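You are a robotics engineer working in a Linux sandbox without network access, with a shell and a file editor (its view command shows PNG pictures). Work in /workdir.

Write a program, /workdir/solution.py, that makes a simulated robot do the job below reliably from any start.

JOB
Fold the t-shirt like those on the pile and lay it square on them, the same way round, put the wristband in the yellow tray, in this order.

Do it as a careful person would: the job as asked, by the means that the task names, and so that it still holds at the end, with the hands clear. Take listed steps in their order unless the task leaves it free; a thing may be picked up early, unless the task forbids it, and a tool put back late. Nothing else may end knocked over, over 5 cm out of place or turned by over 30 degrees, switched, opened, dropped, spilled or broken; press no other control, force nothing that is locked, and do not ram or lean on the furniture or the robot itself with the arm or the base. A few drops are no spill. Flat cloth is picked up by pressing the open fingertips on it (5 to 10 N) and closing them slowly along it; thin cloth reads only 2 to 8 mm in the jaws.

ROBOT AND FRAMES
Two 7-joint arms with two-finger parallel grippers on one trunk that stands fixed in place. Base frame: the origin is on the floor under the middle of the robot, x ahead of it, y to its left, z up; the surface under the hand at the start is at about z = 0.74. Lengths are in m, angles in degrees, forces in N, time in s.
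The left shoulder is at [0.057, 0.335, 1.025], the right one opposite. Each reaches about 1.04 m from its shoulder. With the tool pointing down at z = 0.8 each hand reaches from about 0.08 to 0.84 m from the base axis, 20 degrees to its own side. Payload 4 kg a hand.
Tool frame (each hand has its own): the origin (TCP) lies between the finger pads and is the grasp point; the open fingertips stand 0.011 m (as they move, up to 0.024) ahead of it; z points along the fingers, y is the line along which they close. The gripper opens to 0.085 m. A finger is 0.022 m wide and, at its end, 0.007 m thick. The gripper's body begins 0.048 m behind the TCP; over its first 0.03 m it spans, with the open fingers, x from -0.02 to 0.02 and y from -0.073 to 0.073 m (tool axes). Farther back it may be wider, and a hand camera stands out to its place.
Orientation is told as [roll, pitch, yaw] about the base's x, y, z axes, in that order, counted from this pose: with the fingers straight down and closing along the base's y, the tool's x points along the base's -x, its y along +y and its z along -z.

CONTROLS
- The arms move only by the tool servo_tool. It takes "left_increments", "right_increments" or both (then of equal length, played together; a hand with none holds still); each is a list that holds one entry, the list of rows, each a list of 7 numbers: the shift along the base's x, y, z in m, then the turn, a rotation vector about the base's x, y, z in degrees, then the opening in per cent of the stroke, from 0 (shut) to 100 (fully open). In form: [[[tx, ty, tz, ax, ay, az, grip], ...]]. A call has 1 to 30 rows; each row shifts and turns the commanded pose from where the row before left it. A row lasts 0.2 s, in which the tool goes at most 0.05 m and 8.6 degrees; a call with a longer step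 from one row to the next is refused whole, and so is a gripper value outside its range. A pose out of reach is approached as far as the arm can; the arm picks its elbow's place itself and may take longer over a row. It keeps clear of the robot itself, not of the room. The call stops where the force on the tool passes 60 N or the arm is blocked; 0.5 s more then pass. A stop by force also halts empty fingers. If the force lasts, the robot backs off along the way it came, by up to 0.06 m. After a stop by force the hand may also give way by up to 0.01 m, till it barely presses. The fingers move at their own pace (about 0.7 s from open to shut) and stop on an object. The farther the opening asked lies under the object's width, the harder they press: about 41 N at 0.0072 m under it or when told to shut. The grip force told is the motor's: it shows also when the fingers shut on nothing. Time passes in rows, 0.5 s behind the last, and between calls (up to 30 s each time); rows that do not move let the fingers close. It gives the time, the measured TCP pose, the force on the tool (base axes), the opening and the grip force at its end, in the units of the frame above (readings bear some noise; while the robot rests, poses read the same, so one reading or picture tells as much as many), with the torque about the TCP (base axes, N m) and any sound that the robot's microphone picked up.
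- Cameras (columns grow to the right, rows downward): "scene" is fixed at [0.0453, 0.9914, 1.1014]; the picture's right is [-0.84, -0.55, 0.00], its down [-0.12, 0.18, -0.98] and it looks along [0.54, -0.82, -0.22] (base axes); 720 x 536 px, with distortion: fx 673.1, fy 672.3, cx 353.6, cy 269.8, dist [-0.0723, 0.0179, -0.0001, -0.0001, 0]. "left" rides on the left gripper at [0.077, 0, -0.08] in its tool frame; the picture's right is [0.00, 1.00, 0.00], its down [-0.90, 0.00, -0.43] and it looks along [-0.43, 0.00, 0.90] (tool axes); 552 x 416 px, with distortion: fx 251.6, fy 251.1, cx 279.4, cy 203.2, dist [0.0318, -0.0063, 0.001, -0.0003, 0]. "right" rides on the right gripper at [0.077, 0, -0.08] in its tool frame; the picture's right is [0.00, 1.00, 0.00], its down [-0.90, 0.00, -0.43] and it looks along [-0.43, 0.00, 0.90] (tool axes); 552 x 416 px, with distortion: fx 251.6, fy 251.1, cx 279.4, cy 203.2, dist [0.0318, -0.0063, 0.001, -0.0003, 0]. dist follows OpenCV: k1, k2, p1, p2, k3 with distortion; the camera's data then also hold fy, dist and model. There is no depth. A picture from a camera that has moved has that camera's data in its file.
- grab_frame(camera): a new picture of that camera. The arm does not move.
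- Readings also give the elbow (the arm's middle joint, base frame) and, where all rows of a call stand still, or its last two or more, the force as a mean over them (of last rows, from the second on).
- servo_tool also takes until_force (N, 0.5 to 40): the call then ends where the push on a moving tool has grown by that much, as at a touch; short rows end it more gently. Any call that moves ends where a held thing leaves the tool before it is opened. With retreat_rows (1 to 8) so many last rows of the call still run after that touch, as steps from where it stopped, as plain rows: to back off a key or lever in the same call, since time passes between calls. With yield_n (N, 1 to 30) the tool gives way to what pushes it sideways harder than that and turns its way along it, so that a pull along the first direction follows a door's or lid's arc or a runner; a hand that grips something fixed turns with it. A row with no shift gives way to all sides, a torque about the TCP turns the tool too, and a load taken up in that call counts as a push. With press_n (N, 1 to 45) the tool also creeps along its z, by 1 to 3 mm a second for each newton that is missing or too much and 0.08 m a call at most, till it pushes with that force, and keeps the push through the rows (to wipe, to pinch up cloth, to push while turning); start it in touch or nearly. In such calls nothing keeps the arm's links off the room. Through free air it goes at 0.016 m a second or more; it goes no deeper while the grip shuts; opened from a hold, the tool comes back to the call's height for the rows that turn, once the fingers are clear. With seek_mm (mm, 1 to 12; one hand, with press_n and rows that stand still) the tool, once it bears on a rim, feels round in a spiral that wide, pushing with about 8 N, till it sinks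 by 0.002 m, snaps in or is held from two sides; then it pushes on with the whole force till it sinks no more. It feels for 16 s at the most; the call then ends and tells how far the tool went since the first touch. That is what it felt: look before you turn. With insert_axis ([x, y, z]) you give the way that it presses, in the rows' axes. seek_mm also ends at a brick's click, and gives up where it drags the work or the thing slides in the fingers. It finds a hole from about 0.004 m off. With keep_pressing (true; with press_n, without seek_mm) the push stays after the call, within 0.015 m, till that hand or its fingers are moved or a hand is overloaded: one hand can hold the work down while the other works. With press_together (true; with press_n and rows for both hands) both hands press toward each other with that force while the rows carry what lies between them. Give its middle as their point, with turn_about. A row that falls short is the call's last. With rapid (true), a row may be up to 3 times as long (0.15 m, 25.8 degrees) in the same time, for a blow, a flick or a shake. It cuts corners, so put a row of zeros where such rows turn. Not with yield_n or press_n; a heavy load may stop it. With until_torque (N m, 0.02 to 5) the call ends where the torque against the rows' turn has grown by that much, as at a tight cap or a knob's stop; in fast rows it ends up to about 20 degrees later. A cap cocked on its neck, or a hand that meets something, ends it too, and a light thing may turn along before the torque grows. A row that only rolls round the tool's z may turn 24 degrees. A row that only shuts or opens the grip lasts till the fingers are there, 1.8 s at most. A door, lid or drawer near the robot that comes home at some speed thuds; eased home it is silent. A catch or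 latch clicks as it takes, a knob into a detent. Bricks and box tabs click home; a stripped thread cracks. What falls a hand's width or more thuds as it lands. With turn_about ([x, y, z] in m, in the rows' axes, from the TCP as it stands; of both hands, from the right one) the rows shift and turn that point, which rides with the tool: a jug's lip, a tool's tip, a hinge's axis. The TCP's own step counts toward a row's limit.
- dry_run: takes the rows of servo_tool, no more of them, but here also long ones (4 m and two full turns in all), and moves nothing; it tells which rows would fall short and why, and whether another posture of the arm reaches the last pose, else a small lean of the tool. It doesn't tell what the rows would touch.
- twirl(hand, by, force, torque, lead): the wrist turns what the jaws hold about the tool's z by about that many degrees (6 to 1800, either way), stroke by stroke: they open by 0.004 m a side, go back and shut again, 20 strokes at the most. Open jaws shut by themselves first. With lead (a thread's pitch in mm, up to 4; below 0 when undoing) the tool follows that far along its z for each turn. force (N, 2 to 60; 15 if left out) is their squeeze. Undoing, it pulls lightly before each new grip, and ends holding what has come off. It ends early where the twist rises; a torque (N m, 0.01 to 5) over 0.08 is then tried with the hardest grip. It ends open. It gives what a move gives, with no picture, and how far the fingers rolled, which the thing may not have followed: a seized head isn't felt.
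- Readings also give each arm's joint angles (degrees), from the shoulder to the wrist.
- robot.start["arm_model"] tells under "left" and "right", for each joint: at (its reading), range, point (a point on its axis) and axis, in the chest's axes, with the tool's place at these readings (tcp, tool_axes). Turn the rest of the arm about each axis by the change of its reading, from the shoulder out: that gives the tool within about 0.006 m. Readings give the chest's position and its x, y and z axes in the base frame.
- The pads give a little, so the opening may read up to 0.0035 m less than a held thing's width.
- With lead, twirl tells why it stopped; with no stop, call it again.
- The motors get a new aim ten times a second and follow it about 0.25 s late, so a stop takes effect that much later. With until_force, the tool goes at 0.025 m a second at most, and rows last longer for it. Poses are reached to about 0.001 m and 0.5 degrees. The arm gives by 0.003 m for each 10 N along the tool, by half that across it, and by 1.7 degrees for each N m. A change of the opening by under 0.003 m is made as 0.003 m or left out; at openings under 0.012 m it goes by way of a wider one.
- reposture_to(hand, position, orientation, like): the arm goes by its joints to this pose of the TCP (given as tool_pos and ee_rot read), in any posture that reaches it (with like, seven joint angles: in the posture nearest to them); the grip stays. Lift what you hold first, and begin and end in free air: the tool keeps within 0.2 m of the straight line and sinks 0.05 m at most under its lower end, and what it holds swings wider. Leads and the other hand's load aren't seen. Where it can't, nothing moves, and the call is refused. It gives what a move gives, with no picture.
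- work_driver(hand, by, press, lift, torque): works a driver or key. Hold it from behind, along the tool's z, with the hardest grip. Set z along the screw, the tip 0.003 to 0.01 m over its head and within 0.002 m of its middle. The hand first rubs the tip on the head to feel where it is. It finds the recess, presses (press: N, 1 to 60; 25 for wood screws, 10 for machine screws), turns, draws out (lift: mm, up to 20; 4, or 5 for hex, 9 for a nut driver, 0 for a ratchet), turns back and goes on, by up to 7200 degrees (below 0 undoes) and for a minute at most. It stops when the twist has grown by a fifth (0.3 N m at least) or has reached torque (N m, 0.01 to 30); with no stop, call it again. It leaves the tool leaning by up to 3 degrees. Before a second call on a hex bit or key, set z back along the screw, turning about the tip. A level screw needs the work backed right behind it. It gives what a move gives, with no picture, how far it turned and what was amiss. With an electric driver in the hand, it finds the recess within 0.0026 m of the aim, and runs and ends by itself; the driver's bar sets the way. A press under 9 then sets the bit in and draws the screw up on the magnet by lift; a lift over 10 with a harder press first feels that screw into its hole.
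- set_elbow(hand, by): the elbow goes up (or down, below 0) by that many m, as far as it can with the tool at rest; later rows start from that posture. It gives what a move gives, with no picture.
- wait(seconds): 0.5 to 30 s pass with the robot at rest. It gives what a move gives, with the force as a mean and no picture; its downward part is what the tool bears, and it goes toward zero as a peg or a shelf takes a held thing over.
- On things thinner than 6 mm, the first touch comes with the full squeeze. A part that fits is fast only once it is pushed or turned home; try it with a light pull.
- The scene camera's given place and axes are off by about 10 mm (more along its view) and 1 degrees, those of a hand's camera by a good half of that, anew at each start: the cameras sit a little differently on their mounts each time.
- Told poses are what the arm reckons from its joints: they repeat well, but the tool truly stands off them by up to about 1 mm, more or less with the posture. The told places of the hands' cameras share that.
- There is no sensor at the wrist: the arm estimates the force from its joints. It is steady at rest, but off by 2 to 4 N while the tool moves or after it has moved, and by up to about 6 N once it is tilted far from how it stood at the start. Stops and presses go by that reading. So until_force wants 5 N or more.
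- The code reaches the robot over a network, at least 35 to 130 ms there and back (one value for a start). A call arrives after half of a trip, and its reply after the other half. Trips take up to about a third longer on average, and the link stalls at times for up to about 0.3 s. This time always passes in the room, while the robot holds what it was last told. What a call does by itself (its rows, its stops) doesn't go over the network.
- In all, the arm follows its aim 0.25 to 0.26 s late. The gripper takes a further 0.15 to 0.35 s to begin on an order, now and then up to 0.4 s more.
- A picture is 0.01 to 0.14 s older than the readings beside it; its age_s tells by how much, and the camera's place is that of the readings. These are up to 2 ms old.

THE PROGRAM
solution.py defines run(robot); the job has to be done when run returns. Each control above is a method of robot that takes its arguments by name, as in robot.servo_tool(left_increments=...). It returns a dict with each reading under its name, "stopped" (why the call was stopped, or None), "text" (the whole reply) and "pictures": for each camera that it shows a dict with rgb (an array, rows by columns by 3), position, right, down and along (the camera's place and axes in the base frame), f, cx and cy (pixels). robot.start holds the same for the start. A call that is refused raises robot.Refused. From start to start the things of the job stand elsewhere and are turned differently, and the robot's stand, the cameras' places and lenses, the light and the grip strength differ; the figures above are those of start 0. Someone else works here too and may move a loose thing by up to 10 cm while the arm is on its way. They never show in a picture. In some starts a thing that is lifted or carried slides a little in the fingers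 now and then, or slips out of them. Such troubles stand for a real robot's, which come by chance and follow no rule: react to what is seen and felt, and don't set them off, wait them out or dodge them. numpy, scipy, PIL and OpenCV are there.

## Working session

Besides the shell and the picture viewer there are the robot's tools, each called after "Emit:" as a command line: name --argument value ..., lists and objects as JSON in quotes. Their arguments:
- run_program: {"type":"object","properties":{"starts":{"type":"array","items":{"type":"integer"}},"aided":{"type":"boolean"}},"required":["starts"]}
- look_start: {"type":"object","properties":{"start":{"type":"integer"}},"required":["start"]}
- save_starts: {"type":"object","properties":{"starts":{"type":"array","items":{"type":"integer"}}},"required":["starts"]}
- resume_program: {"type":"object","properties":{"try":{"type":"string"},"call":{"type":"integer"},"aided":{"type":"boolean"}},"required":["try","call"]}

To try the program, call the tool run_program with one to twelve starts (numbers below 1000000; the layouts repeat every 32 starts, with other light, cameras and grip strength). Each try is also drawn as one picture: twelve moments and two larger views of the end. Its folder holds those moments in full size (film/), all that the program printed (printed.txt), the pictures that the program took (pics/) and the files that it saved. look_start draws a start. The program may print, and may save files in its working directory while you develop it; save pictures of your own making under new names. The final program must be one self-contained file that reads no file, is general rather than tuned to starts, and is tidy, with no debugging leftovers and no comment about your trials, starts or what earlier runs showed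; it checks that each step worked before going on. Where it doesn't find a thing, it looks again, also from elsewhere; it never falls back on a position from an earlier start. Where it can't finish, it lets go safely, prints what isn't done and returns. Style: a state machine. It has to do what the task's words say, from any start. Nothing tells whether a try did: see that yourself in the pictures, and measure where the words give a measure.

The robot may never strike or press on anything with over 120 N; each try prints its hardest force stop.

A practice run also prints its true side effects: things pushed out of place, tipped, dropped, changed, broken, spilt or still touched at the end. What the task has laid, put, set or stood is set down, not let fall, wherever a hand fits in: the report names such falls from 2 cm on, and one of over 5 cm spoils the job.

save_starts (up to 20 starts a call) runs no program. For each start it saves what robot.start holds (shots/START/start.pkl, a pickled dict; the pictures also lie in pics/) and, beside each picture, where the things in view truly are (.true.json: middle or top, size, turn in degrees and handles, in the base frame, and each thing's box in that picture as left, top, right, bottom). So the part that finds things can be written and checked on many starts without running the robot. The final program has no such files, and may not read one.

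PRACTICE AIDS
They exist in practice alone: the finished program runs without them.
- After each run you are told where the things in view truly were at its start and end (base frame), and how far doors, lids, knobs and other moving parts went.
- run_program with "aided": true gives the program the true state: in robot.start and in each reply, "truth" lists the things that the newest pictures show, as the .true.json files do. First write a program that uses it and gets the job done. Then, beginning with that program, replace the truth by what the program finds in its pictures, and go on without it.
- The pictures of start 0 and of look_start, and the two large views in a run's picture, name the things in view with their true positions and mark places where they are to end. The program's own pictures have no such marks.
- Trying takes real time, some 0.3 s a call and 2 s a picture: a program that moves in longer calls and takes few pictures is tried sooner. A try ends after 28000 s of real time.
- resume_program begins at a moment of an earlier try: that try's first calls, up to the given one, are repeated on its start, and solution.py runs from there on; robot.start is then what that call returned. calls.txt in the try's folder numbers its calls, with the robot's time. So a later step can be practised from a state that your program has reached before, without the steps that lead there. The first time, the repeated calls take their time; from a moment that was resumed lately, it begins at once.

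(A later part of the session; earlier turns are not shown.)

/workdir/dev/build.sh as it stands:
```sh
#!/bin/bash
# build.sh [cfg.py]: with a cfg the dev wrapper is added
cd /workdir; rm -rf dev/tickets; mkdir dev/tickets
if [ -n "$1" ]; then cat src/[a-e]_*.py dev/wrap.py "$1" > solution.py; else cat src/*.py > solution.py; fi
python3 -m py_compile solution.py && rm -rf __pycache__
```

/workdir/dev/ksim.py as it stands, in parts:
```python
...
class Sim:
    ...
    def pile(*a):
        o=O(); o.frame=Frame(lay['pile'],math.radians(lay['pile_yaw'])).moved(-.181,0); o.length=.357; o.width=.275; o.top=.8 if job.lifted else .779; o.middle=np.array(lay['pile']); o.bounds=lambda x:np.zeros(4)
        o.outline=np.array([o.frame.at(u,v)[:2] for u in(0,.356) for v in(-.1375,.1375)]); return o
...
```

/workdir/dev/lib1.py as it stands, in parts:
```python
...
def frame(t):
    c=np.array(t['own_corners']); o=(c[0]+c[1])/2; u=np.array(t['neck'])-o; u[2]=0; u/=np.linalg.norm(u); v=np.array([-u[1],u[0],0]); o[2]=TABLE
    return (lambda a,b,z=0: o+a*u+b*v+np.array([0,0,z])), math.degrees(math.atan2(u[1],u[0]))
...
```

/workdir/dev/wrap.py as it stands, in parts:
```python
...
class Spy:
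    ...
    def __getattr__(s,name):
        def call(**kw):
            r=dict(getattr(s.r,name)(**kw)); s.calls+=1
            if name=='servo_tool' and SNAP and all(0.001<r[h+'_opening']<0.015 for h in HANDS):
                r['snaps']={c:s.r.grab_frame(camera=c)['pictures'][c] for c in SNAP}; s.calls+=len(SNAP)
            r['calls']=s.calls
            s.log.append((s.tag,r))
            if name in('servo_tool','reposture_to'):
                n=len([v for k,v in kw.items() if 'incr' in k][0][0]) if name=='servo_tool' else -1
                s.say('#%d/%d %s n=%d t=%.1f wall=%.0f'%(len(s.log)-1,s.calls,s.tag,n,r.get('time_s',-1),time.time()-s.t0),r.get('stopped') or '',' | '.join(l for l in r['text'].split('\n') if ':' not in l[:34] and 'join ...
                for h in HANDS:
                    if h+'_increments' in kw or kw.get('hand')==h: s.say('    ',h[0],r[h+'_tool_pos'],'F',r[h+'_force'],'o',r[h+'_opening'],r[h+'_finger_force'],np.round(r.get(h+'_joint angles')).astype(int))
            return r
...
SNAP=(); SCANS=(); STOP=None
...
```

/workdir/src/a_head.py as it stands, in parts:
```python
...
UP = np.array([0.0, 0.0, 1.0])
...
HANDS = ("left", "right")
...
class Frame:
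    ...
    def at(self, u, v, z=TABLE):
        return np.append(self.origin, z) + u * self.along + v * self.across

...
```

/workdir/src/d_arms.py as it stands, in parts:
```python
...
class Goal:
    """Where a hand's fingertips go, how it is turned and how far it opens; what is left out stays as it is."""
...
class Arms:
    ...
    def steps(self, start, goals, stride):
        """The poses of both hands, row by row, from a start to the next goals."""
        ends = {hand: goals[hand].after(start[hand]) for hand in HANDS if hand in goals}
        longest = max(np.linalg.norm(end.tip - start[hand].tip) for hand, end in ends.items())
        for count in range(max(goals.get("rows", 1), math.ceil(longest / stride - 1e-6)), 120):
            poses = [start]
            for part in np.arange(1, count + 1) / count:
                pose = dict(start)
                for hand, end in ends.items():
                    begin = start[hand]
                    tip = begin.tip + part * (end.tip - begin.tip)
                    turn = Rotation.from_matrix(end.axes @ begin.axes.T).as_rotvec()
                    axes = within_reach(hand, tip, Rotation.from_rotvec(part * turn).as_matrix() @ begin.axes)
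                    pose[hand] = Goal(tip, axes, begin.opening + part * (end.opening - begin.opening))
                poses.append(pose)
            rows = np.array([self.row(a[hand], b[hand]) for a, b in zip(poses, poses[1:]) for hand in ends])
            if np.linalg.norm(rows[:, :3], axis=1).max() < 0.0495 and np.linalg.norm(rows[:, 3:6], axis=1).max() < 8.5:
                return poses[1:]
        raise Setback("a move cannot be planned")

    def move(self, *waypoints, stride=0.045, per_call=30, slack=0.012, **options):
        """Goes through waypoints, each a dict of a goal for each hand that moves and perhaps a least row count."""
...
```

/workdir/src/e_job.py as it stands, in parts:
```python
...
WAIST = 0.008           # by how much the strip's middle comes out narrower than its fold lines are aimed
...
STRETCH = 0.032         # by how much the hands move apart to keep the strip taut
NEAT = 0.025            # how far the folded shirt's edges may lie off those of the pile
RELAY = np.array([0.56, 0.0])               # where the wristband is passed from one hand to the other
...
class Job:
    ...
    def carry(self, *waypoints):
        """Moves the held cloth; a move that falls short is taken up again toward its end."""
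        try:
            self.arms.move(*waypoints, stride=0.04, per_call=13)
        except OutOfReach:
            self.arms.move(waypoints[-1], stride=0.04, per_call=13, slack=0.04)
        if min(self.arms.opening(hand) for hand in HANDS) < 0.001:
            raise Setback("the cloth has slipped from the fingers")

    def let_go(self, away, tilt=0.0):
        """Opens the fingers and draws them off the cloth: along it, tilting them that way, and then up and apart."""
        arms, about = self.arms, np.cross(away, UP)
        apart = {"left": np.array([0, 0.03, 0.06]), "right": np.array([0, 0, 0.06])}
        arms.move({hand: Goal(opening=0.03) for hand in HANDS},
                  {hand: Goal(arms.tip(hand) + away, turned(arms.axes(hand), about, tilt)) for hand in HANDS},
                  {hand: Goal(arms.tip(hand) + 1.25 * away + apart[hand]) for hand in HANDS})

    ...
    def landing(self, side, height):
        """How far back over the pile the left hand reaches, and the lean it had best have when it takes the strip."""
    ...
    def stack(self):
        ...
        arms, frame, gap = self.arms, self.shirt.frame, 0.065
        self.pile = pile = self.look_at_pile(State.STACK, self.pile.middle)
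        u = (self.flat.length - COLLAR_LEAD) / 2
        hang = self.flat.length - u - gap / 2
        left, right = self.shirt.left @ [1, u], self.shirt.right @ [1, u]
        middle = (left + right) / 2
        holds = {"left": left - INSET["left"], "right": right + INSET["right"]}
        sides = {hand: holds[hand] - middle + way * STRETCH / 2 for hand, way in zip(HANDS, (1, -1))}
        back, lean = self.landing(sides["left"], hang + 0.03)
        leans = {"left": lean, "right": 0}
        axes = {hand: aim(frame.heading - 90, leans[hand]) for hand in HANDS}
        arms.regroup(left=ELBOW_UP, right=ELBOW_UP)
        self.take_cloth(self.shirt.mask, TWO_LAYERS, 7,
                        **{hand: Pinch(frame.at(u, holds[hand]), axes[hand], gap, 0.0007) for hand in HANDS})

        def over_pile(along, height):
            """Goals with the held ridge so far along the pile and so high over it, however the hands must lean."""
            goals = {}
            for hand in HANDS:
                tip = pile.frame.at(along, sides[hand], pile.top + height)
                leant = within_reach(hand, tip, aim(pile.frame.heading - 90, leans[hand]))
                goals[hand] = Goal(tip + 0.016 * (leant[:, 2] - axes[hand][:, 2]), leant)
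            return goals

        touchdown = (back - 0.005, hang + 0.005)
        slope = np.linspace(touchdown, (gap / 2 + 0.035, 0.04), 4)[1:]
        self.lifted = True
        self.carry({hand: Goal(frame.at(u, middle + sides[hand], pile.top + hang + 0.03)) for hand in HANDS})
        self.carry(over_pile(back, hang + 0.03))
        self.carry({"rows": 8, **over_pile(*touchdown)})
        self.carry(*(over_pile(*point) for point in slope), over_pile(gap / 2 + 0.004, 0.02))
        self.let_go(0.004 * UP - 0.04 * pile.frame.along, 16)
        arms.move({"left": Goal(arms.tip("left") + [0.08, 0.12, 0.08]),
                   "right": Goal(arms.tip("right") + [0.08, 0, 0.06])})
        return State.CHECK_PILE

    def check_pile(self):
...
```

View /workdir/view/met.png

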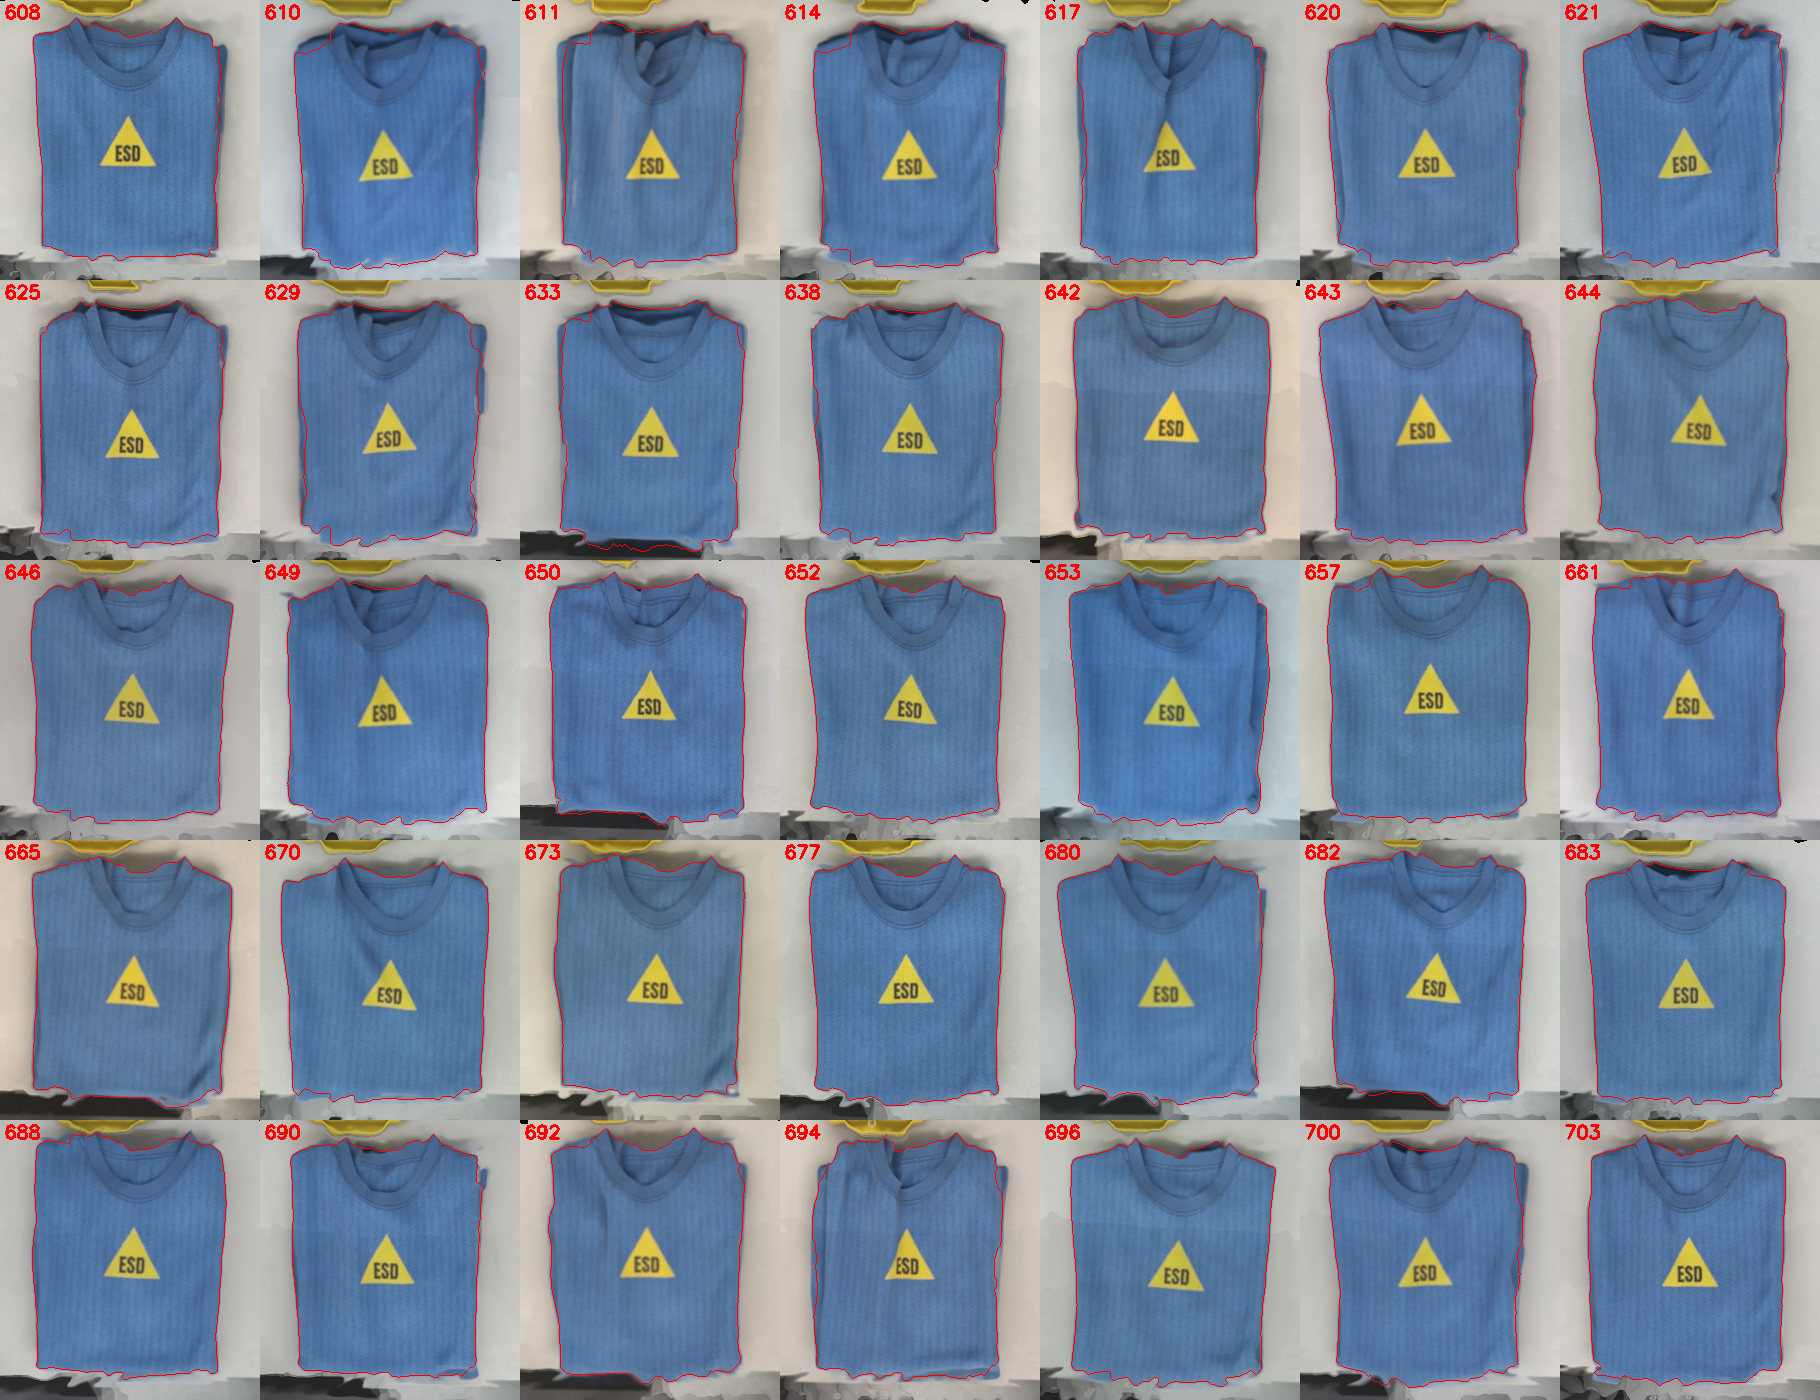

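```bash
cd /workdir
python3 - <<'E'
p='src/d_arms.py'; s=open(p).read()
old='''        for count in range(max(goals.get("rows", 1), math.ceil(longest / stride - 1e-6)), 120):
            poses = [start]
            for part in np.arange(1, count + 1) / count:
'''
new='''        ramp = goals.get("ramp", 1)
        for count in range(max(goals.get("rows", 1), math.ceil(longest / stride - 1e-6)), 120):
            poses = [start]
            for part in np.cumsum(np.convolve(np.ones(count), np.ones(ramp))) / (count * ramp):
'''
assert old in s; open(p,'w').write(s.replace(old,new))
p='src/e_job.py'; s=open(p).read()
old=s[s.index("        touchdown = (back - 0.005"):s.index("        self.let_go(0.004 * UP")]
new='''        touchdown = (back - 0.005, hang + 0.005)
        slope = np.linspace(touchdown, (gap / 2 + 0.035, 0.04), 4)[1:]
        self.lifted = True
        self.carry({"ramp": RAMP, **{hand: Goal(frame.at(u, middle + sides[hand], pile.top + hang + CLEAR))
                                     for hand in HANDS}})
        self.carry({"ramp": RAMP, **over_pile(back, hang + CLEAR)})
        self.carry({"rows": 8, **over_pile(*touchdown)})
        if SPLIT:
            self.carry(over_pile(*slope[0]))
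            slope = slope[1:]
        self.carry(*(over_pile(*point) for point in slope), over_pile(gap / 2 + 0.004, 0.02))
'''
s=s.replace(old,new).replace("NEAT = 0.025 ","RAMP, CLEAR, SPLIT = 1, 0.03, False\nNEAT = 0.025 ")
s=s.replace("self.arms.move(*waypoints, stride=0.04, per_call=13)","self.arms.move(*waypoints, stride=0.04, per_call=19 if waypoints[0].get('ramp', 1) > 1 else 13)")
s=s.replace('back, lean = self.landing(sides["left"], hang + 0.03)','back, lean = self.landing(sides["left"], hang + CLEAR)')
open(p,'w').write(s)
p='dev/wrap.py'; s=open(p).read()
s=s.replace("if name=='servo_tool' and SNAP and all(","if name=='servo_tool' and SNAP and s.tag=='stack' and all(")
open(p,'w').write(s)
E
cat > dev/cfg.py <<'E'
SCANS=('scan_pile',); SNAP=('scene','left','right'); STOP='find_band'
A=dict(SPLIT=True,WAIST=.002); B=dict(SPLIT=True,WAIST=.002,RAMP=5,CLEAR=.05)
def VARIANT(n): return A if n//32%2==0 else B
E
dev/build.sh dev/cfg.py; python3 - <<'E'
print([(n,n%32,'AB'[n//32%2]) for n in (841,873,837,869,840,872,854,886,835,867,838,870)])
E
sed -n 1,30p dev/ksim.py | cut -c1-200
```

```text
[(841, 9, 'A'), (873, 9, 'B'), (837, 5, 'A'), (869, 5, 'B'), (840, 8, 'A'), (872, 8, 'B'), (854, 22, 'A'), (886, 22, 'B'), (835, 3, 'A'), (867, 3, 'B'), (838, 6, 'A'), (870, 6, 'B')]
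"""ksim.py [-v] layouts...: kinematic run of solution.py (dev build) with made-up perception"""
import sys,os,json,glob,pickle,runpy,math,numpy as np
sys.path.insert(0,'/workdir/dev'); from kin import *; from pole import pole
D=np.diag([-1.,1,-1]); H=('left','right')
def truth(n):
    T={}
    for f in glob.glob('/workdir/shots/%d/**/*.true.json'%n,recursive=True):
        j=json.load(open(f))
        for t in (j if isinstance(j,list) else j.get('things',j.get('truth',[]))): T.setdefault(t['name'],[]).append(t)
    return T
class Sim:
    class Refused(Exception): pass
    def __init__(s,n,verbose):
        s.start=pickle.load(open('/workdir/shots/%d/start.pkl'%n,'rb')); s.st={k:v for k,v in s.start.items() if k!='pictures'}; s.v=verbose
        s.P={h:(np.array(s.st[h+'_tool_pos']),Rot.from_euler('xyz',s.st[h+'_ee_rot'],degrees=True).as_matrix()@D) for h in H}
        s.q={h:ik(h,s.st[h+'_joint angles'],*s.P[h])[0] for h in H}; s.t=0; s.tag=''; s.stats={}; s.o={h:.085 for h in H}
    def note(s):
        S=s.stats.setdefault(s.tag,dict(clear=(9,),lim=(999,),err=0,j6=999,pole=9))
        c=clear(s.q['left'],s.q['right']); S['clear']=min(S['clear'],c); s.cmin=min(s.cmin,c)
        for h in H:
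            m=np.minimum(s.q[h]-A[h][5][:,0],A[h][5][:,1]-s.q[h]); S['lim']=min(S['lim'],(round(m.min()),h[0]+str(m.argmin()+1))); S['j6']=min(S['j6'],s.q[h][5]); S['pole']=min(S['pole'],pole(h,s.q[h]
        return S
    def reply(s,what):
        for h in H:
            p,R=s.P[h]; s.st[h+'_tool_pos']=list(p); s.st[h+'_ee_rot']=list(Rot.from_matrix(R@D).as_euler('xyz',degrees=True)); s.st[h+'_joint angles']=list(s.q[h]); s.st[h+'_opening']=max(s.o[h],0.00
        s.st.update(time_s=s.t,text='',stopped=None)
        if s.v and (s.v=='-v' or s.tag[:4] in s.v): print(s.tag[:4],what,*['%s %s sw%d |'%(np.round(s.P[h][0],2),np.round(s.q[h]).astype(int),swivel(h,s.q[h])) for h in H],*s.cmin)
        return dict(s.st)
    def servo_tool(s,left_increments=None,right_increments=None,**kw):
        rows={h:r[0] for h,r in zip(H,(left_increments,right_increments)) if r}; n=len(list(rows.values())[0]); assert n<=30; s.cmin=(9,)
```

```bash
cd /workdir; sed -n 30,80p dev/ksim.py | cut -c1-220
```

```text
        rows={h:r[0] for h,r in zip(H,(left_increments,right_increments)) if r}; n=len(list(rows.values())[0]); assert n<=30; s.cmin=(9,)
        for i in range(n):
            e=0
            for h in rows:
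                w=rows[h][i]; p,R=s.P[h]; assert np.linalg.norm(w[:3])<=0.05 and np.linalg.norm(w[3:6])<=8.6 and 0<=w[6]<=100,w
                s.P[h]=p+w[:3],Rot.from_rotvec(w[3:6],degrees=True).as_matrix()@R; s.q[h],x=ik(h,s.q[h],*s.P[h],it=25); e=max(e,x); s.o[h]=w[6]*.00085
            S=s.note(); S['err']=max(S['err'],e)
        s.t+=n*.2+.6; return s.reply('%2d'%n)
    def reposture_to(s,hand,position,orientation,like):
        p,R=np.array(position),Rot.from_euler('xyz',orientation,degrees=True).as_matrix()@D; q=np.array(like,float); s.cmin=(9,)
        for _ in range(12): q,e=ik(hand,q+.5*(np.array(like)-q),p,R,it=60)
        q0=s.q[hand]; s.t+=1+np.abs(q-q0).max()/40
        for f in np.linspace(0,1,8): s.q[hand]=q0+f*(q-q0); s.note()
        s.P[hand]=p,R; return s.reply('RP')
    def wait(s,seconds): return dict(s.st)
    def grab_frame(s,camera): return {**s.st,'pictures':{camera:None}}
LAY=pickle.load(open('/workdir/dev/layouts.pkl','rb')) if os.path.exists('/workdir/dev/layouts.pkl') else None
def run(G,n,verbose,V={}):
    g=G['Job'].survey.__globals__; Frame=g['Frame']; State=g['State']; sim=Sim(n,verbose); lay=LAY[n]
    for k,v in V.items():
        if k in g: g[k]=v
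        else: g['K'][k]=v
    class O: pass
    g['View']=lambda *a:None
    job=G['Job'](sim); UPP=g['ELBOW_UP']
    def pile(*a):
        o=O(); o.frame=Frame(lay['pile'],math.radians(lay['pile_yaw'])).moved(-.181,0); o.length=.357; o.width=.275; o.top=.8 if job.lifted else .779; o.middle=np.array(lay['pile']); o.bounds=lambda x:np.zeros(4)
        o.outline=np.array([o.frame.at(u,v)[:2] for u in(0,.356) for v in(-.1375,.1375)]); return o
    g['Pile']=pile; job.lies_as_seen=lambda *a:True
    def inspect():
        job.arms.regroup(left=UPP,right=UPP); e=job.pile.frame.origin[0]; y=job.shirt_y
        for x,t in((e+.12,10),(e+.38,20)): job.views_from(State.INSPECT,left=(x,y+.14,1.17,0,t),right=(x,y-.14,1.17,0,t))
        first=job.shirt is None
        o=job.shirt=O(); o.frame=job.free_place((.585,.284)).moved(-.01,0.005,-.02); o.hem=.005; o.left=np.array([job.half_width-.006,0]); o.right=-o.left; o.mask=None
        return State.TUCK_SIDE if first else State.STACK
    def survey():
        job.arms.regroup(left=UPP,right=UPP); job.views_from(State.SURVEY,left=(0.5,0.5,1.15,90,10),right=(0.5,-0.45,1.15,-90,10))
        for x,t in((.66,20),(.34,10)): job.views_from(State.SURVEY,left=(x,.3,1.17,0,t),right=(x,-.15,1.17,0,t))
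        job.pile=job.look_at_pile(State.SURVEY,lay['pile']); f=job.flat=O(); f.frame=Frame(lay['hem'],math.radians(lay['yaw'])); f.length=.704; f.width=.498; f.cuff=.378; f.sleeve_edge=np.array([.789,-.655]); f.mask=None
        job.tray=O(); job.tray.frame=Frame(lay['tray'],0.); job.tray.size=np.array([.11,.15]); job.tray.middle=job.tray.frame.origin; job.tray.nearest_side=lambda p:g['Footprint'].nearest_side(job.tray,p); job.band=np.ar
        return State.TURN_OVER
    job.survey=survey; job.inspect=inspect; job.small_things=lambda h:None; g['tray_in']=lambda t,**k:job.tray; g['band_in']=lambda t:type('B',(),dict(middle=job.band,size=[.055,.055])); g['print']=lambda *a:None if 'is 
    step=job.step
    def tagged(state): sim.tag='band' if 'BAND' in state.name or 'TRAY' in state.name else 'look' if state.name in('SURVEY','INSPECT','CHECK_PILE') else state.value; return step(state)
    job.step=tagged; job.work()
    return sim
if __name__=='__main__':
    a=sys.argv[1:]; verbose=a.pop(0) if a and a[0][0]=='-' else None; V=eval('dict(%s)'%a.pop(0)) if a and '=' in a[0] else {}
    G=runpy.run_path('/workdir/solution.py')
    for n in map(int,a) if a else range(32):
        sim=run(G,n,verbose,V)
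```

```bash
cd /workdir; python3 dev/ksim.py -stac "RAMP=5,CLEAR=.05,SPLIT=True,WAIST=.002" 6 9 2>&1 | cut -c1-200
```

```text
stac  8 [0.67 0.02 1.19] [ 27  42 -21  25  28  93 -33] sw20 | [ 0.4  -0.44  1.26] [-34   3 -14  65  -3 103  19] sw1 | 0.218 wrist wrist
stac  3 [0.67 0.02 1.19] [ 27  42 -21  25  28  93 -33] sw20 | [ 0.4  -0.57  1.26] [-44  12  -6  54  -5 106  36] sw2 | 0.448 wrist cam
stac  8 [0.5  0.25 1.12] [ -7  21 -27  69   9  92 -18] sw13 | [ 0.5  -0.25  1.12] [ -4  20 -22  69   7  92 -17] sw10 | 0.41 fore fore
stac  1 [0.5  0.25 1.12] [ -7  21 -27  69   9  92 -18] sw13 | [ 0.5  -0.25  1.12] [ -4  20 -22  69   7  92 -17] sw10 | 0.41 fore fore
stac 12 [ 0.61 -0.05  0.86] [ -2  62 -53  69  20  48  56] sw46 | [ 0.61 -0.18  0.86] [  15   44    0   75    0   61 -106] sw0 | 0.03 cam wrist
stac  2 [ 0.61 -0.05  0.78] [ -1  69 -50  71  23  40  57] sw46 | [ 0.61 -0.18  0.78] [  15   51    0   79    0   50 -106] sw0 | 0.03 cam wrist
stac 10 [ 0.61 -0.05  0.76] [ -1  71 -50  72  23  39  58] sw46 | [ 0.61 -0.18  0.76] [  15   52    0   79    0   49 -106] sw0 | 0.026 cam wrist
stac  1 [ 0.61 -0.05  0.79] [ -1  68 -51  71  22  41  57] sw46 | [ 0.61 -0.18  0.79] [  15   50    0   78    0   52 -106] sw0 | 0.03 cam wrist
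stac 14 [ 0.61 -0.04  1.18] [ 10  49 -56  24  16  95  52] sw51 | [ 0.61 -0.2   1.19] [  14   38    1   25   -1  113 -105] sw1 | 0.031 cam wrist
stac 16 [ 0.64 -0.47  1.18] [ 45  65 -34  26  28  12  19] sw34 | [ 0.65 -0.63  1.19] [-27  41   2  23  -2  97 -59] sw0 | 0.068 cam wrist
stac  8 [ 0.63 -0.47  1.13] [ 45  66 -36  26  28  17  22] sw36 | [ 0.64 -0.63  1.14] [-27  45   2  23  -2  99 -59] sw0 | 0.102 fing wrist
stac  4 [ 0.54 -0.48  1.04] [ 48  67 -39  26  25  36  24] sw38 | [ 0.55 -0.64  1.04] [-31  39   2  50  -1  91 -54] sw0 | 0.107 cam wrist
stac  9 [ 0.33 -0.49  0.82] [ 61  75 -34  32  27  46  12] sw34 | [ 0.34 -0.65  0.82] [-48  33   1 109  -1  39 -37] sw0 | 0.062 cam wrist
stac  5 [ 0.28 -0.46  0.88] [ 54  69 -43  39  18  50  12] sw41 | [ 0.29 -0.65  0.89] [-38  30  10 101   8  60 -45] sw-4 | 0.062 cam wrist
stac  4 [ 0.36 -0.34  0.96] [ 36  57 -49  56  15  52  18] sw42 | [ 0.37 -0.65  0.95] [-33  32   9  83   7  76 -48] sw-4 | 0.123 cam wrist
 6 t178 turn 0.01 w-u lim 14r6 j6 34 P0.25 | tuck 0.09 w-u lim 8l4 j6 -11 P0.27 | stac 0.03 c-w lim 3r6 j6 12 P0.22
stac  7 [0.62 0.09 1.19] [ 19  32 -24  41  25  92 -33] sw18 | [ 0.35 -0.24  1.26] [ -6  -5 -23  72   1 103 -17] sw-4 | 0.198 fore fore
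stac  3 [0.62 0.09 1.19] [ 19  32 -24  41  25  92 -33] sw18 | [ 0.35 -0.37  1.26] [-15  -7  -5  74  -2 103   9] sw-1 | 0.316 wrist cam
stac  6 [0.5  0.25 1.12] [ -7  21 -28  69   9  92 -18] sw13 | [ 0.5  -0.25  1.12] [ -1  19 -17  69   6  92 -15] sw7 | 0.398 fore wrist
stac  1 [0.5  0.25 1.12] [ -7  21 -28  69   9  92 -18] sw13 | [ 0.5  -0.25  1.12] [ -1  19 -17  69   6  92 -15] sw7 | 0.41 fore fore
stac 11 [0.56 0.01 0.87] [ -2  53 -48  80  24  51  48] sw37 | [ 0.56 -0.11  0.86] [  25   41    3   81   -2   58 -113] sw-1 | 0.001 cam wrist
stac  2 [0.56 0.01 0.78] [  0  59 -44  83  28  41  47] sw37 | [ 0.56 -0.11  0.78] [  25   48    3   85   -3   47 -113] sw-1 | 0.001 cam wrist
stac 10 [0.56 0.01 0.76] [  0  61 -43  84  29  39  47] sw37 | [ 0.56 -0.11  0.76] [  25   50    3   85   -3   45 -113] sw-1 | -0.001 cam wrist
stac  1 [0.56 0.01 0.79] [  0  58 -45  83  28  42  47] sw37 | [ 0.56 -0.11  0.79] [  25   47    3   84   -3   49 -113] sw-1 | 0.001 cam wrist
stac 14 [0.56 0.03 1.19] [  8  42 -53  32  19 103  50] sw44 | [ 0.56 -0.13  1.19] [  23   38    4   26   -3  117 -112] sw-1 | 0.002 cam wrist
stac 13 [ 0.62 -0.28  1.19] [ 33  52 -46  25  28  63  34] sw42 | [ 0.62 -0.44  1.19] [-10  39   5  24  -4 112 -77] sw-1 | 0.034 cam wrist
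stac  8 [ 0.61 -0.28  1.14] [ 34  54 -45  25  28  65  34] sw42 | [ 0.62 -0.44  1.14] [-10  41   5  29  -3 111 -77] sw-2 | 0.073 cam wrist
stac  4 [ 0.51 -0.28  1.04] [ 40  58 -44  25  27  79  30] sw41 | [ 0.52 -0.44  1.04] [-11  23   4  78  -2  79 -74] sw-1 | 0.043 cam wrist
stac  9 [ 0.28 -0.29  0.82] [ 48  53 -35  79  34  38  -2] sw28 | [ 0.28 -0.44  0.82] [-23  19   5 138  -4  26 -58] sw-1 | 0.033 cam wrist
stac  5 [ 0.24 -0.26  0.89] [ 37  52 -50  79  22  47   5] sw39 | [ 0.24 -0.44  0.89] [-14  15  11 128   5  54 -67] sw-2 | 0.035 cam wrist
stac  4 [ 0.32 -0.14  0.97] [ 15  44 -59  85  16  58  17] sw40 | [ 0.32 -0.44  0.95] [-11  17  10 110   3  71 -70] sw-2 | 0.095 cam wrist
 9 t171 turn 0.07 f-u lim 10l4 j6 23 P0.26 | tuck 0.13 w-u lim 7l4 j6 -3 P0.24 | stac -0.00 c-w lim 0r6 j6 25 P0.27
```

Emit:
run_program --starts '[841,873,837,869,840,872,854,886,835,867,838,870]'

```text
start 841: the program ran to its end; ended at 173 s after 127 calls; force stops 0; side effects: none; picture: runs/033_start841/film.png
truly, at the start (base frame, m): blue antistatic t-shirt middle [0.611, 0.209, 0.742], its own corners (two of the hem, then the upper outer ends) [[0.236, -0.027, 0.742], [0.252, 0.47, 0.742], [0.805, 0.565, 0.742], [0.781, -0.158, 0.741]], the middle of its top edge [0.924, 0.199, 0.742], 100% lying open; wristband middle [0.617, 0.583, 0.75], turned -103.0 degrees; yellow tray top [0.695, -0.31, 0.744], turned -90.0 degrees; folded blue t-shirt middle [0.427, -0.366, 0.769], turned -89.0 degrees; folded blue t-shirt middle [0.445, -0.373, 0.749], turned -91.0 degrees
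truly, at the end (base frame, m): blue antistatic t-shirt middle [0.415, -0.369, 0.792], its own corners (two of the hem, then the upper outer ends) [[0.553, -0.301, 0.787], [0.58, -0.482, 0.789], [0.495, -0.409, 0.786], [0.502, -0.351, 0.8]], the middle of its top edge [0.583, -0.373, 0.781], 28% lying open; wristband middle [0.617, 0.583, 0.75], turned -103.0 degrees; yellow tray top [0.695, -0.31, 0.744], turned -90.0 degrees; folded blue t-shirt middle [0.427, -0.366, 0.769], turned -89.0 degrees; folded blue t-shirt middle [0.445, -0.373, 0.749], turned -91.0 degrees; yellow tray middle [0.695, -0.31, 0.752], turned -90.0 degrees
Not done: the wristband is not in the yellow tray.

start 873: the program ran to its end; ended at 184 s after 127 calls; force stops 0; side effects: none; picture: runs/033_start873/film.png
truly, at the start (base frame, m): blue antistatic t-shirt middle [0.611, 0.209, 0.742], its own corners (two of the hem, then the upper outer ends) [[0.236, -0.027, 0.742], [0.252, 0.47, 0.742], [0.805, 0.565, 0.742], [0.781, -0.158, 0.741]], the middle of its top edge [0.924, 0.199, 0.742], 100% lying open; wristband middle [0.617, 0.583, 0.75], turned -103.0 degrees; yellow tray top [0.695, -0.31, 0.744], turned -90.0 degrees; folded blue t-shirt middle [0.427, -0.366, 0.769], turned -89.0 degrees; folded blue t-shirt middle [0.445, -0.373, 0.749], turned -91.0 degrees; yellow tray middle [0.695, -0.31, 0.752], turned -90.0 degrees
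truly, at the end (base frame, m): blue antistatic t-shirt middle [0.409, -0.373, 0.791], its own corners (two of the hem, then the upper outer ends) [[0.536, -0.296, 0.786], [0.569, -0.443, 0.787], [0.491, -0.404, 0.784], [0.513, -0.383, 0.793]], the middle of its top edge [0.587, -0.387, 0.781], 29% lying open; wristband middle [0.617, 0.583, 0.75], turned -103.0 degrees; yellow tray top [0.695, -0.31, 0.744], turned -90.0 degrees; folded blue t-shirt middle [0.427, -0.366, 0.769], turned -89.0 degrees; folded blue t-shirt middle [0.445, -0.373, 0.749], turned -91.0 degrees; yellow tray middle [0.695, -0.31, 0.752], turned -90.0 degrees
Not done: the wristband is not in the yellow tray.

start 837: the program ran to its end; ended at 188 s after 128 calls; force stops 0; side effects: none; picture: runs/033_start837/film.png
truly, at the start (base frame, m): blue antistatic t-shirt middle [0.571, 0.05, 0.742], its own corners (two of the hem, then the upper outer ends) [[0.201, -0.194, 0.742], [0.207, 0.303, 0.742], [0.758, 0.41, 0.742], [0.749, -0.314, 0.741]], the middle of its top edge [0.882, 0.046, 0.742], 100% lying open; wristband middle [0.722, 0.492, 0.75], turned -14.0 degrees; yellow tray top [0.645, -0.46, 0.744], turned -90.0 degrees; yellow tray middle [0.645, -0.46, 0.752], turned -90.0 degrees; folded blue t-shirt middle [0.377, -0.516, 0.769], turned -89.0 degrees; folded blue t-shirt middle [0.395, -0.523, 0.749], turned -91.0 degrees
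truly, at the end (base frame, m): blue antistatic t-shirt middle [0.363, -0.513, 0.792], its own corners (two of the hem, then the upper outer ends) [[0.528, -0.404, 0.786], [0.543, -0.637, 0.797], [0.446, -0.547, 0.784], [0.453, -0.511, 0.8]], the middle of its top edge [0.524, -0.509, 0.781], 28% lying open; wristband middle [0.722, 0.492, 0.75], turned -14.0 degrees; yellow tray top [0.645, -0.46, 0.744], turned -90.0 degrees
Not done: the wristband is not in the yellow tray.

start 869: the program ran to its end; ended at 189 s after 128 calls; force stops 0; side effects: none; picture: runs/033_start869/film.png
truly, at the start (base frame, m): blue antistatic t-shirt middle [0.571, 0.05, 0.742], its own corners (two of the hem, then the upper outer ends) [[0.201, -0.194, 0.742], [0.207, 0.303, 0.742], [0.758, 0.41, 0.742], [0.749, -0.314, 0.741]], the middle of its top edge [0.882, 0.046, 0.742], 100% lying open; wristband middle [0.722, 0.492, 0.75], turned -14.0 degrees; yellow tray top [0.645, -0.46, 0.744], turned -90.0 degrees; yellow tray middle [0.645, -0.46, 0.752], turned -90.0 degrees; folded blue t-shirt middle [0.377, -0.516, 0.769], turned -89.0 degrees; folded blue t-shirt middle [0.395, -0.523, 0.749], turned -91.0 degrees
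truly, at the end (base frame, m): blue antistatic t-shirt middle [0.375, -0.516, 0.792], its own corners (two of the hem, then the upper outer ends) [[0.502, -0.432, 0.79], [0.538, -0.613, 0.785], [0.471, -0.541, 0.791], [0.486, -0.521, 0.801]], the middle of its top edge [0.552, -0.51, 0.781], 29% lying open; wristband middle [0.722, 0.492, 0.75], turned -14.0 degrees; yellow tray top [0.645, -0.46, 0.744], turned -90.0 degrees
Not done: the wristband is not in the yellow tray.

start 840: the program ran to its end; ended at 174 s after 128 calls; force stops 0; side effects: none; picture: runs/033_start840/film.png
truly, at the start (base frame, m): blue antistatic t-shirt middle [0.55, 0.02, 0.742], its own corners (two of the hem, then the upper outer ends) [[0.183, -0.229, 0.742], [0.183, 0.269, 0.741], [0.733, 0.382, 0.742], [0.732, -0.342, 0.741]], the middle of its top edge [0.863, 0.02, 0.742], 100% lying open; wristband middle [0.589, 0.403, 0.75], turned 77.0 degrees; yellow tray top [0.645, -0.46, 0.744], turned -90.0 degrees; folded blue t-shirt middle [0.373, -0.467, 0.769], turned -89.0 degrees; yellow tray middle [0.645, -0.46, 0.752], turned -90.0 degrees; folded blue t-shirt middle [0.391, -0.474, 0.749], turned -92.0 degrees
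truly, at the end (base frame, m): blue antistatic t-shirt middle [0.365, -0.466, 0.792], its own corners (two of the hem, then the upper outer ends) [[0.511, -0.409, 0.787], [0.538, -0.551, 0.782], [0.45, -0.501, 0.784], [0.451, -0.449, 0.798]], the middle of its top edge [0.537, -0.461, 0.786], 28% lying open; wristband middle [0.589, 0.403, 0.75], turned 77.0 degrees; yellow tray top [0.645, -0.46, 0.744], turned -90.0 degrees; folded blue t-shirt middle [0.373, -0.467, 0.769], turned -89.0 degrees
Not done: the wristband is not in the yellow tray.

start 872: the program ran to its end; ended at 193 s after 128 calls; force stops 0; side effects: none; picture: runs/033_start872/film.png
truly, at the start (base frame, m): blue antistatic t-shirt middle [0.55, 0.02, 0.742], its own corners (two of the hem, then the upper outer ends) [[0.183, -0.229, 0.742], [0.183, 0.269, 0.741], [0.733, 0.382, 0.742], [0.732, -0.342, 0.741]], the middle of its top edge [0.863, 0.02, 0.742], 100% lying open; wristband middle [0.589, 0.403, 0.75], turned 77.0 degrees; yellow tray top [0.645, -0.46, 0.744], turned -90.0 degrees; folded blue t-shirt middle [0.373, -0.467, 0.769], turned -89.0 degrees; folded blue t-shirt middle [0.391, -0.474, 0.749], turned -92.0 degrees; yellow tray middle [0.645, -0.46, 0.752], turned -90.0 degrees
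truly, at the end (base frame, m): blue antistatic t-shirt middle [0.363, -0.471, 0.791], its own corners (two of the hem, then the upper outer ends) [[0.519, -0.383, 0.784], [0.533, -0.57, 0.786], [0.447, -0.507, 0.784], [0.456, -0.499, 0.796]], the middle of its top edge [0.534, -0.471, 0.781], 28% lying open; wristband middle [0.589, 0.403, 0.75], turned 77.0 degrees; yellow tray top [0.645, -0.46, 0.744], turned -90.0 degrees; folded blue t-shirt middle [0.373, -0.467, 0.769], turned -89.0 degrees
Not done: the wristband is not in the yellow tray.

start 854: the program ran to its end; ended at 187 s after 127 calls; force stops 0; side effects: none; picture: runs/033_start854/film.png
truly, at the start (base frame, m): blue antistatic t-shirt middle [0.6, 0.07, 0.742], its own corners (two of the hem, then the upper outer ends) [[0.233, -0.179, 0.742], [0.233, 0.319, 0.741], [0.783, 0.432, 0.742], [0.782, -0.292, 0.741]], the middle of its top edge [0.913, 0.07, 0.742], 100% lying open; wristband middle [0.585, 0.475, 0.75], turned -179.0 degrees; yellow tray top [0.695, -0.41, 0.744], turned -90.0 degrees; yellow tray middle [0.695, -0.41, 0.752], turned -90.0 degrees; folded blue t-shirt middle [0.427, -0.466, 0.769], turned -89.0 degrees; folded blue t-shirt middle [0.445, -0.473, 0.749], turned -91.0 degrees
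truly, at the end (base frame, m): blue antistatic t-shirt middle [0.421, -0.468, 0.791], its own corners (two of the hem, then the upper outer ends) [[0.559, -0.405, 0.796], [0.6, -0.567, 0.776], [0.498, -0.489, 0.785], [0.507, -0.46, 0.794]], the middle of its top edge [0.593, -0.47, 0.781], 29% lying open; wristband middle [0.585, 0.475, 0.75], turned -179.0 degrees; yellow tray top [0.695, -0.41, 0.744], turned -90.0 degrees; folded blue t-shirt middle [0.426, -0.466, 0.769], turned -89.0 degrees; folded blue t-shirt middle [0.444, -0.472, 0.749], turned -91.0 degrees
Not done: the wristband is not in the yellow tray.

start 886: the program ran to its end; ended at 180 s after 127 calls; force stops 0; side effects: none; picture: runs/033_start886/film.png
truly, at the start (base frame, m): blue antistatic t-shirt middle [0.6, 0.07, 0.742], its own corners (two of the hem, then the upper outer ends) [[0.233, -0.179, 0.742], [0.233, 0.319, 0.741], [0.783, 0.432, 0.742], [0.782, -0.292, 0.741]], the middle of its top edge [0.913, 0.07, 0.742], 100% lying open; wristband middle [0.585, 0.475, 0.75], turned -179.0 degrees; yellow tray top [0.695, -0.41, 0.744], turned -90.0 degrees; folded blue t-shirt middle [0.427, -0.466, 0.769], turned -89.0 degrees; yellow tray middle [0.695, -0.41, 0.752], turned -90.0 degrees; folded blue t-shirt middle [0.445, -0.473, 0.749], turned -91.0 degrees
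truly, at the end (base frame, m): blue antistatic t-shirt middle [0.413, -0.466, 0.792], its own corners (two of the hem, then the upper outer ends) [[0.549, -0.414, 0.79], [0.591, -0.57, 0.792], [0.499, -0.502, 0.788], [0.492, -0.455, 0.805]], the middle of its top edge [0.579, -0.462, 0.781], 28% lying open; wristband middle [0.585, 0.475, 0.75], turned -179.0 degrees; yellow tray top [0.695, -0.41, 0.744], turned -90.0 degrees; folded blue t-shirt middle [0.427, -0.466, 0.769], turned -89.0 degrees; folded blue t-shirt middle [0.445, -0.473, 0.749], turned -91.0 degrees
Not done: the wristband is not in the yellow tray.

start 835: the program ran to its end; ended at 182 s after 127 calls; force stops 0; side effects: none; picture: runs/033_start835/film.png
truly, at the start (base frame, m): blue antistatic t-shirt middle [0.65, 0.02, 0.742], its own corners (two of the hem, then the upper outer ends) [[0.283, -0.229, 0.742], [0.283, 0.269, 0.741], [0.833, 0.382, 0.742], [0.832, -0.342, 0.741]], the middle of its top edge [0.963, 0.02, 0.742], 100% lying open; wristband middle [0.627, 0.593, 0.75], turned 104.0 degrees; yellow tray top [0.745, -0.46, 0.744], turned -90.0 degrees
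truly, at the end (base frame, m): blue antistatic t-shirt middle [0.474, -0.518, 0.792], its own corners (two of the hem, then the upper outer ends) [[0.619, -0.46, 0.785], [0.646, -0.621, 0.792], [0.549, -0.539, 0.785], [0.578, -0.527, 0.802]], the middle of its top edge [0.646, -0.516, 0.781], 28% lying open; wristband middle [0.627, 0.593, 0.75], turned 104.0 degrees; folded blue t-shirt middle [0.477, -0.516, 0.769], turned -89.0 degrees
Not done: the wristband is not in the yellow tray.

start 867: the program ran to its end; ended at 180 s after 127 calls; force stops 0; side effects: none; picture: runs/033_start867/film.png
truly, at the start (base frame, m): blue antistatic t-shirt middle [0.65, 0.02, 0.742], its own corners (two of the hem, then the upper outer ends) [[0.283, -0.229, 0.742], [0.283, 0.269, 0.741], [0.833, 0.382, 0.742], [0.832, -0.342, 0.741]], the middle of its top edge [0.963, 0.02, 0.742], 100% lying open; wristband middle [0.627, 0.593, 0.75], turned 104.0 degrees; yellow tray top [0.745, -0.46, 0.744], turned -90.0 degrees; folded blue t-shirt middle [0.477, -0.516, 0.769], turned -89.0 degrees; folded blue t-shirt middle [0.495, -0.523, 0.749], turned -91.0 degrees
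truly, at the end (base frame, m): blue antistatic t-shirt middle [0.464, -0.519, 0.792], its own corners (two of the hem, then the upper outer ends) [[0.617, -0.442, 0.784], [0.643, -0.614, 0.784], [0.546, -0.543, 0.785], [0.566, -0.536, 0.799]], the middle of its top edge [0.63, -0.532, 0.781], 28% lying open; wristband middle [0.627, 0.593, 0.75], turned 104.0 degrees; yellow tray top [0.745, -0.46, 0.744], turned -90.0 degrees; folded blue t-shirt middle [0.477, -0.516, 0.769], turned -89.0 degrees
Not done: the wristband is not in the yellow tray.

start 838: the program ran to its end; ended at 250 s after 178 calls; force stops 0; side effects: none; picture: runs/033_start838/film.png
truly, at the start (base frame, m): blue antistatic t-shirt middle [0.65, -0.03, 0.742], its own corners (two of the hem, then the upper outer ends) [[0.283, -0.279, 0.742], [0.283, 0.219, 0.741], [0.833, 0.332, 0.742], [0.832, -0.392, 0.741]], the middle of its top edge [0.963, -0.03, 0.742], 100% lying open; wristband middle [0.684, 0.442, 0.75], turned 74.0 degrees; yellow tray top [0.745, -0.51, 0.744], turned -90.0 degrees
truly, at the end (base frame, m): blue antistatic t-shirt middle [0.403, -0.354, 0.773], its own corners (two of the hem, then the upper outer ends) [[0.495, -0.3, 0.756], [0.436, -0.459, 0.782], [0.402, -0.379, 0.744], [0.422, -0.373, 0.749]], the middle of its top edge [0.502, -0.396, 0.742], 16% lying open; wristband middle [0.684, 0.442, 0.75], turned 74.0 degrees; yellow tray top [0.745, -0.51, 0.744], turned -90.0 degrees
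Setback in STACK: a move fell short
Setback in SURVEY: the shirt and the pile are not both in view
Setback in SURVEY: the shirt and the pile are not both in view
Setback in SURVEY: the shirt and the pile are not both in view
Setback in SURVEY: the shirt and the pile are not both in view
Not done: the shirt is not folded and laid on the pile; the wristband is not in the yellow tray.

start 870: the program ran to its end; ended at 187 s after 127 calls; force stops 0; side effects: none; picture: runs/033_start870/film.png
truly, at the start (base frame, m): blue antistatic t-shirt middle [0.65, -0.03, 0.742], its own corners (two of the hem, then the upper outer ends) [[0.283, -0.279, 0.742], [0.283, 0.219, 0.741], [0.833, 0.332, 0.742], [0.832, -0.392, 0.741]], the middle of its top edge [0.963, -0.03, 0.742], 100% lying open; wristband middle [0.684, 0.442, 0.75], turned 74.0 degrees; yellow tray top [0.745, -0.51, 0.744], turned -90.0 degrees; folded blue t-shirt middle [0.477, -0.568, 0.769], turned -87.0 degrees; folded blue t-shirt middle [0.493, -0.572, 0.749], turned -89.0 degrees
truly, at the end (base frame, m): blue antistatic t-shirt middle [0.46, -0.57, 0.793], its own corners (two of the hem, then the upper outer ends) [[0.606, -0.504, 0.789], [0.613, -0.645, 0.783], [0.546, -0.593, 0.784], [0.532, -0.556, 0.796]], the middle of its top edge [0.63, -0.568, 0.781], 27% lying open; wristband middle [0.684, 0.442, 0.75], turned 74.0 degrees; yellow tray top [0.745, -0.51, 0.744], turned -90.0 degrees
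Not done: the wristband is not in the yellow tray.
```

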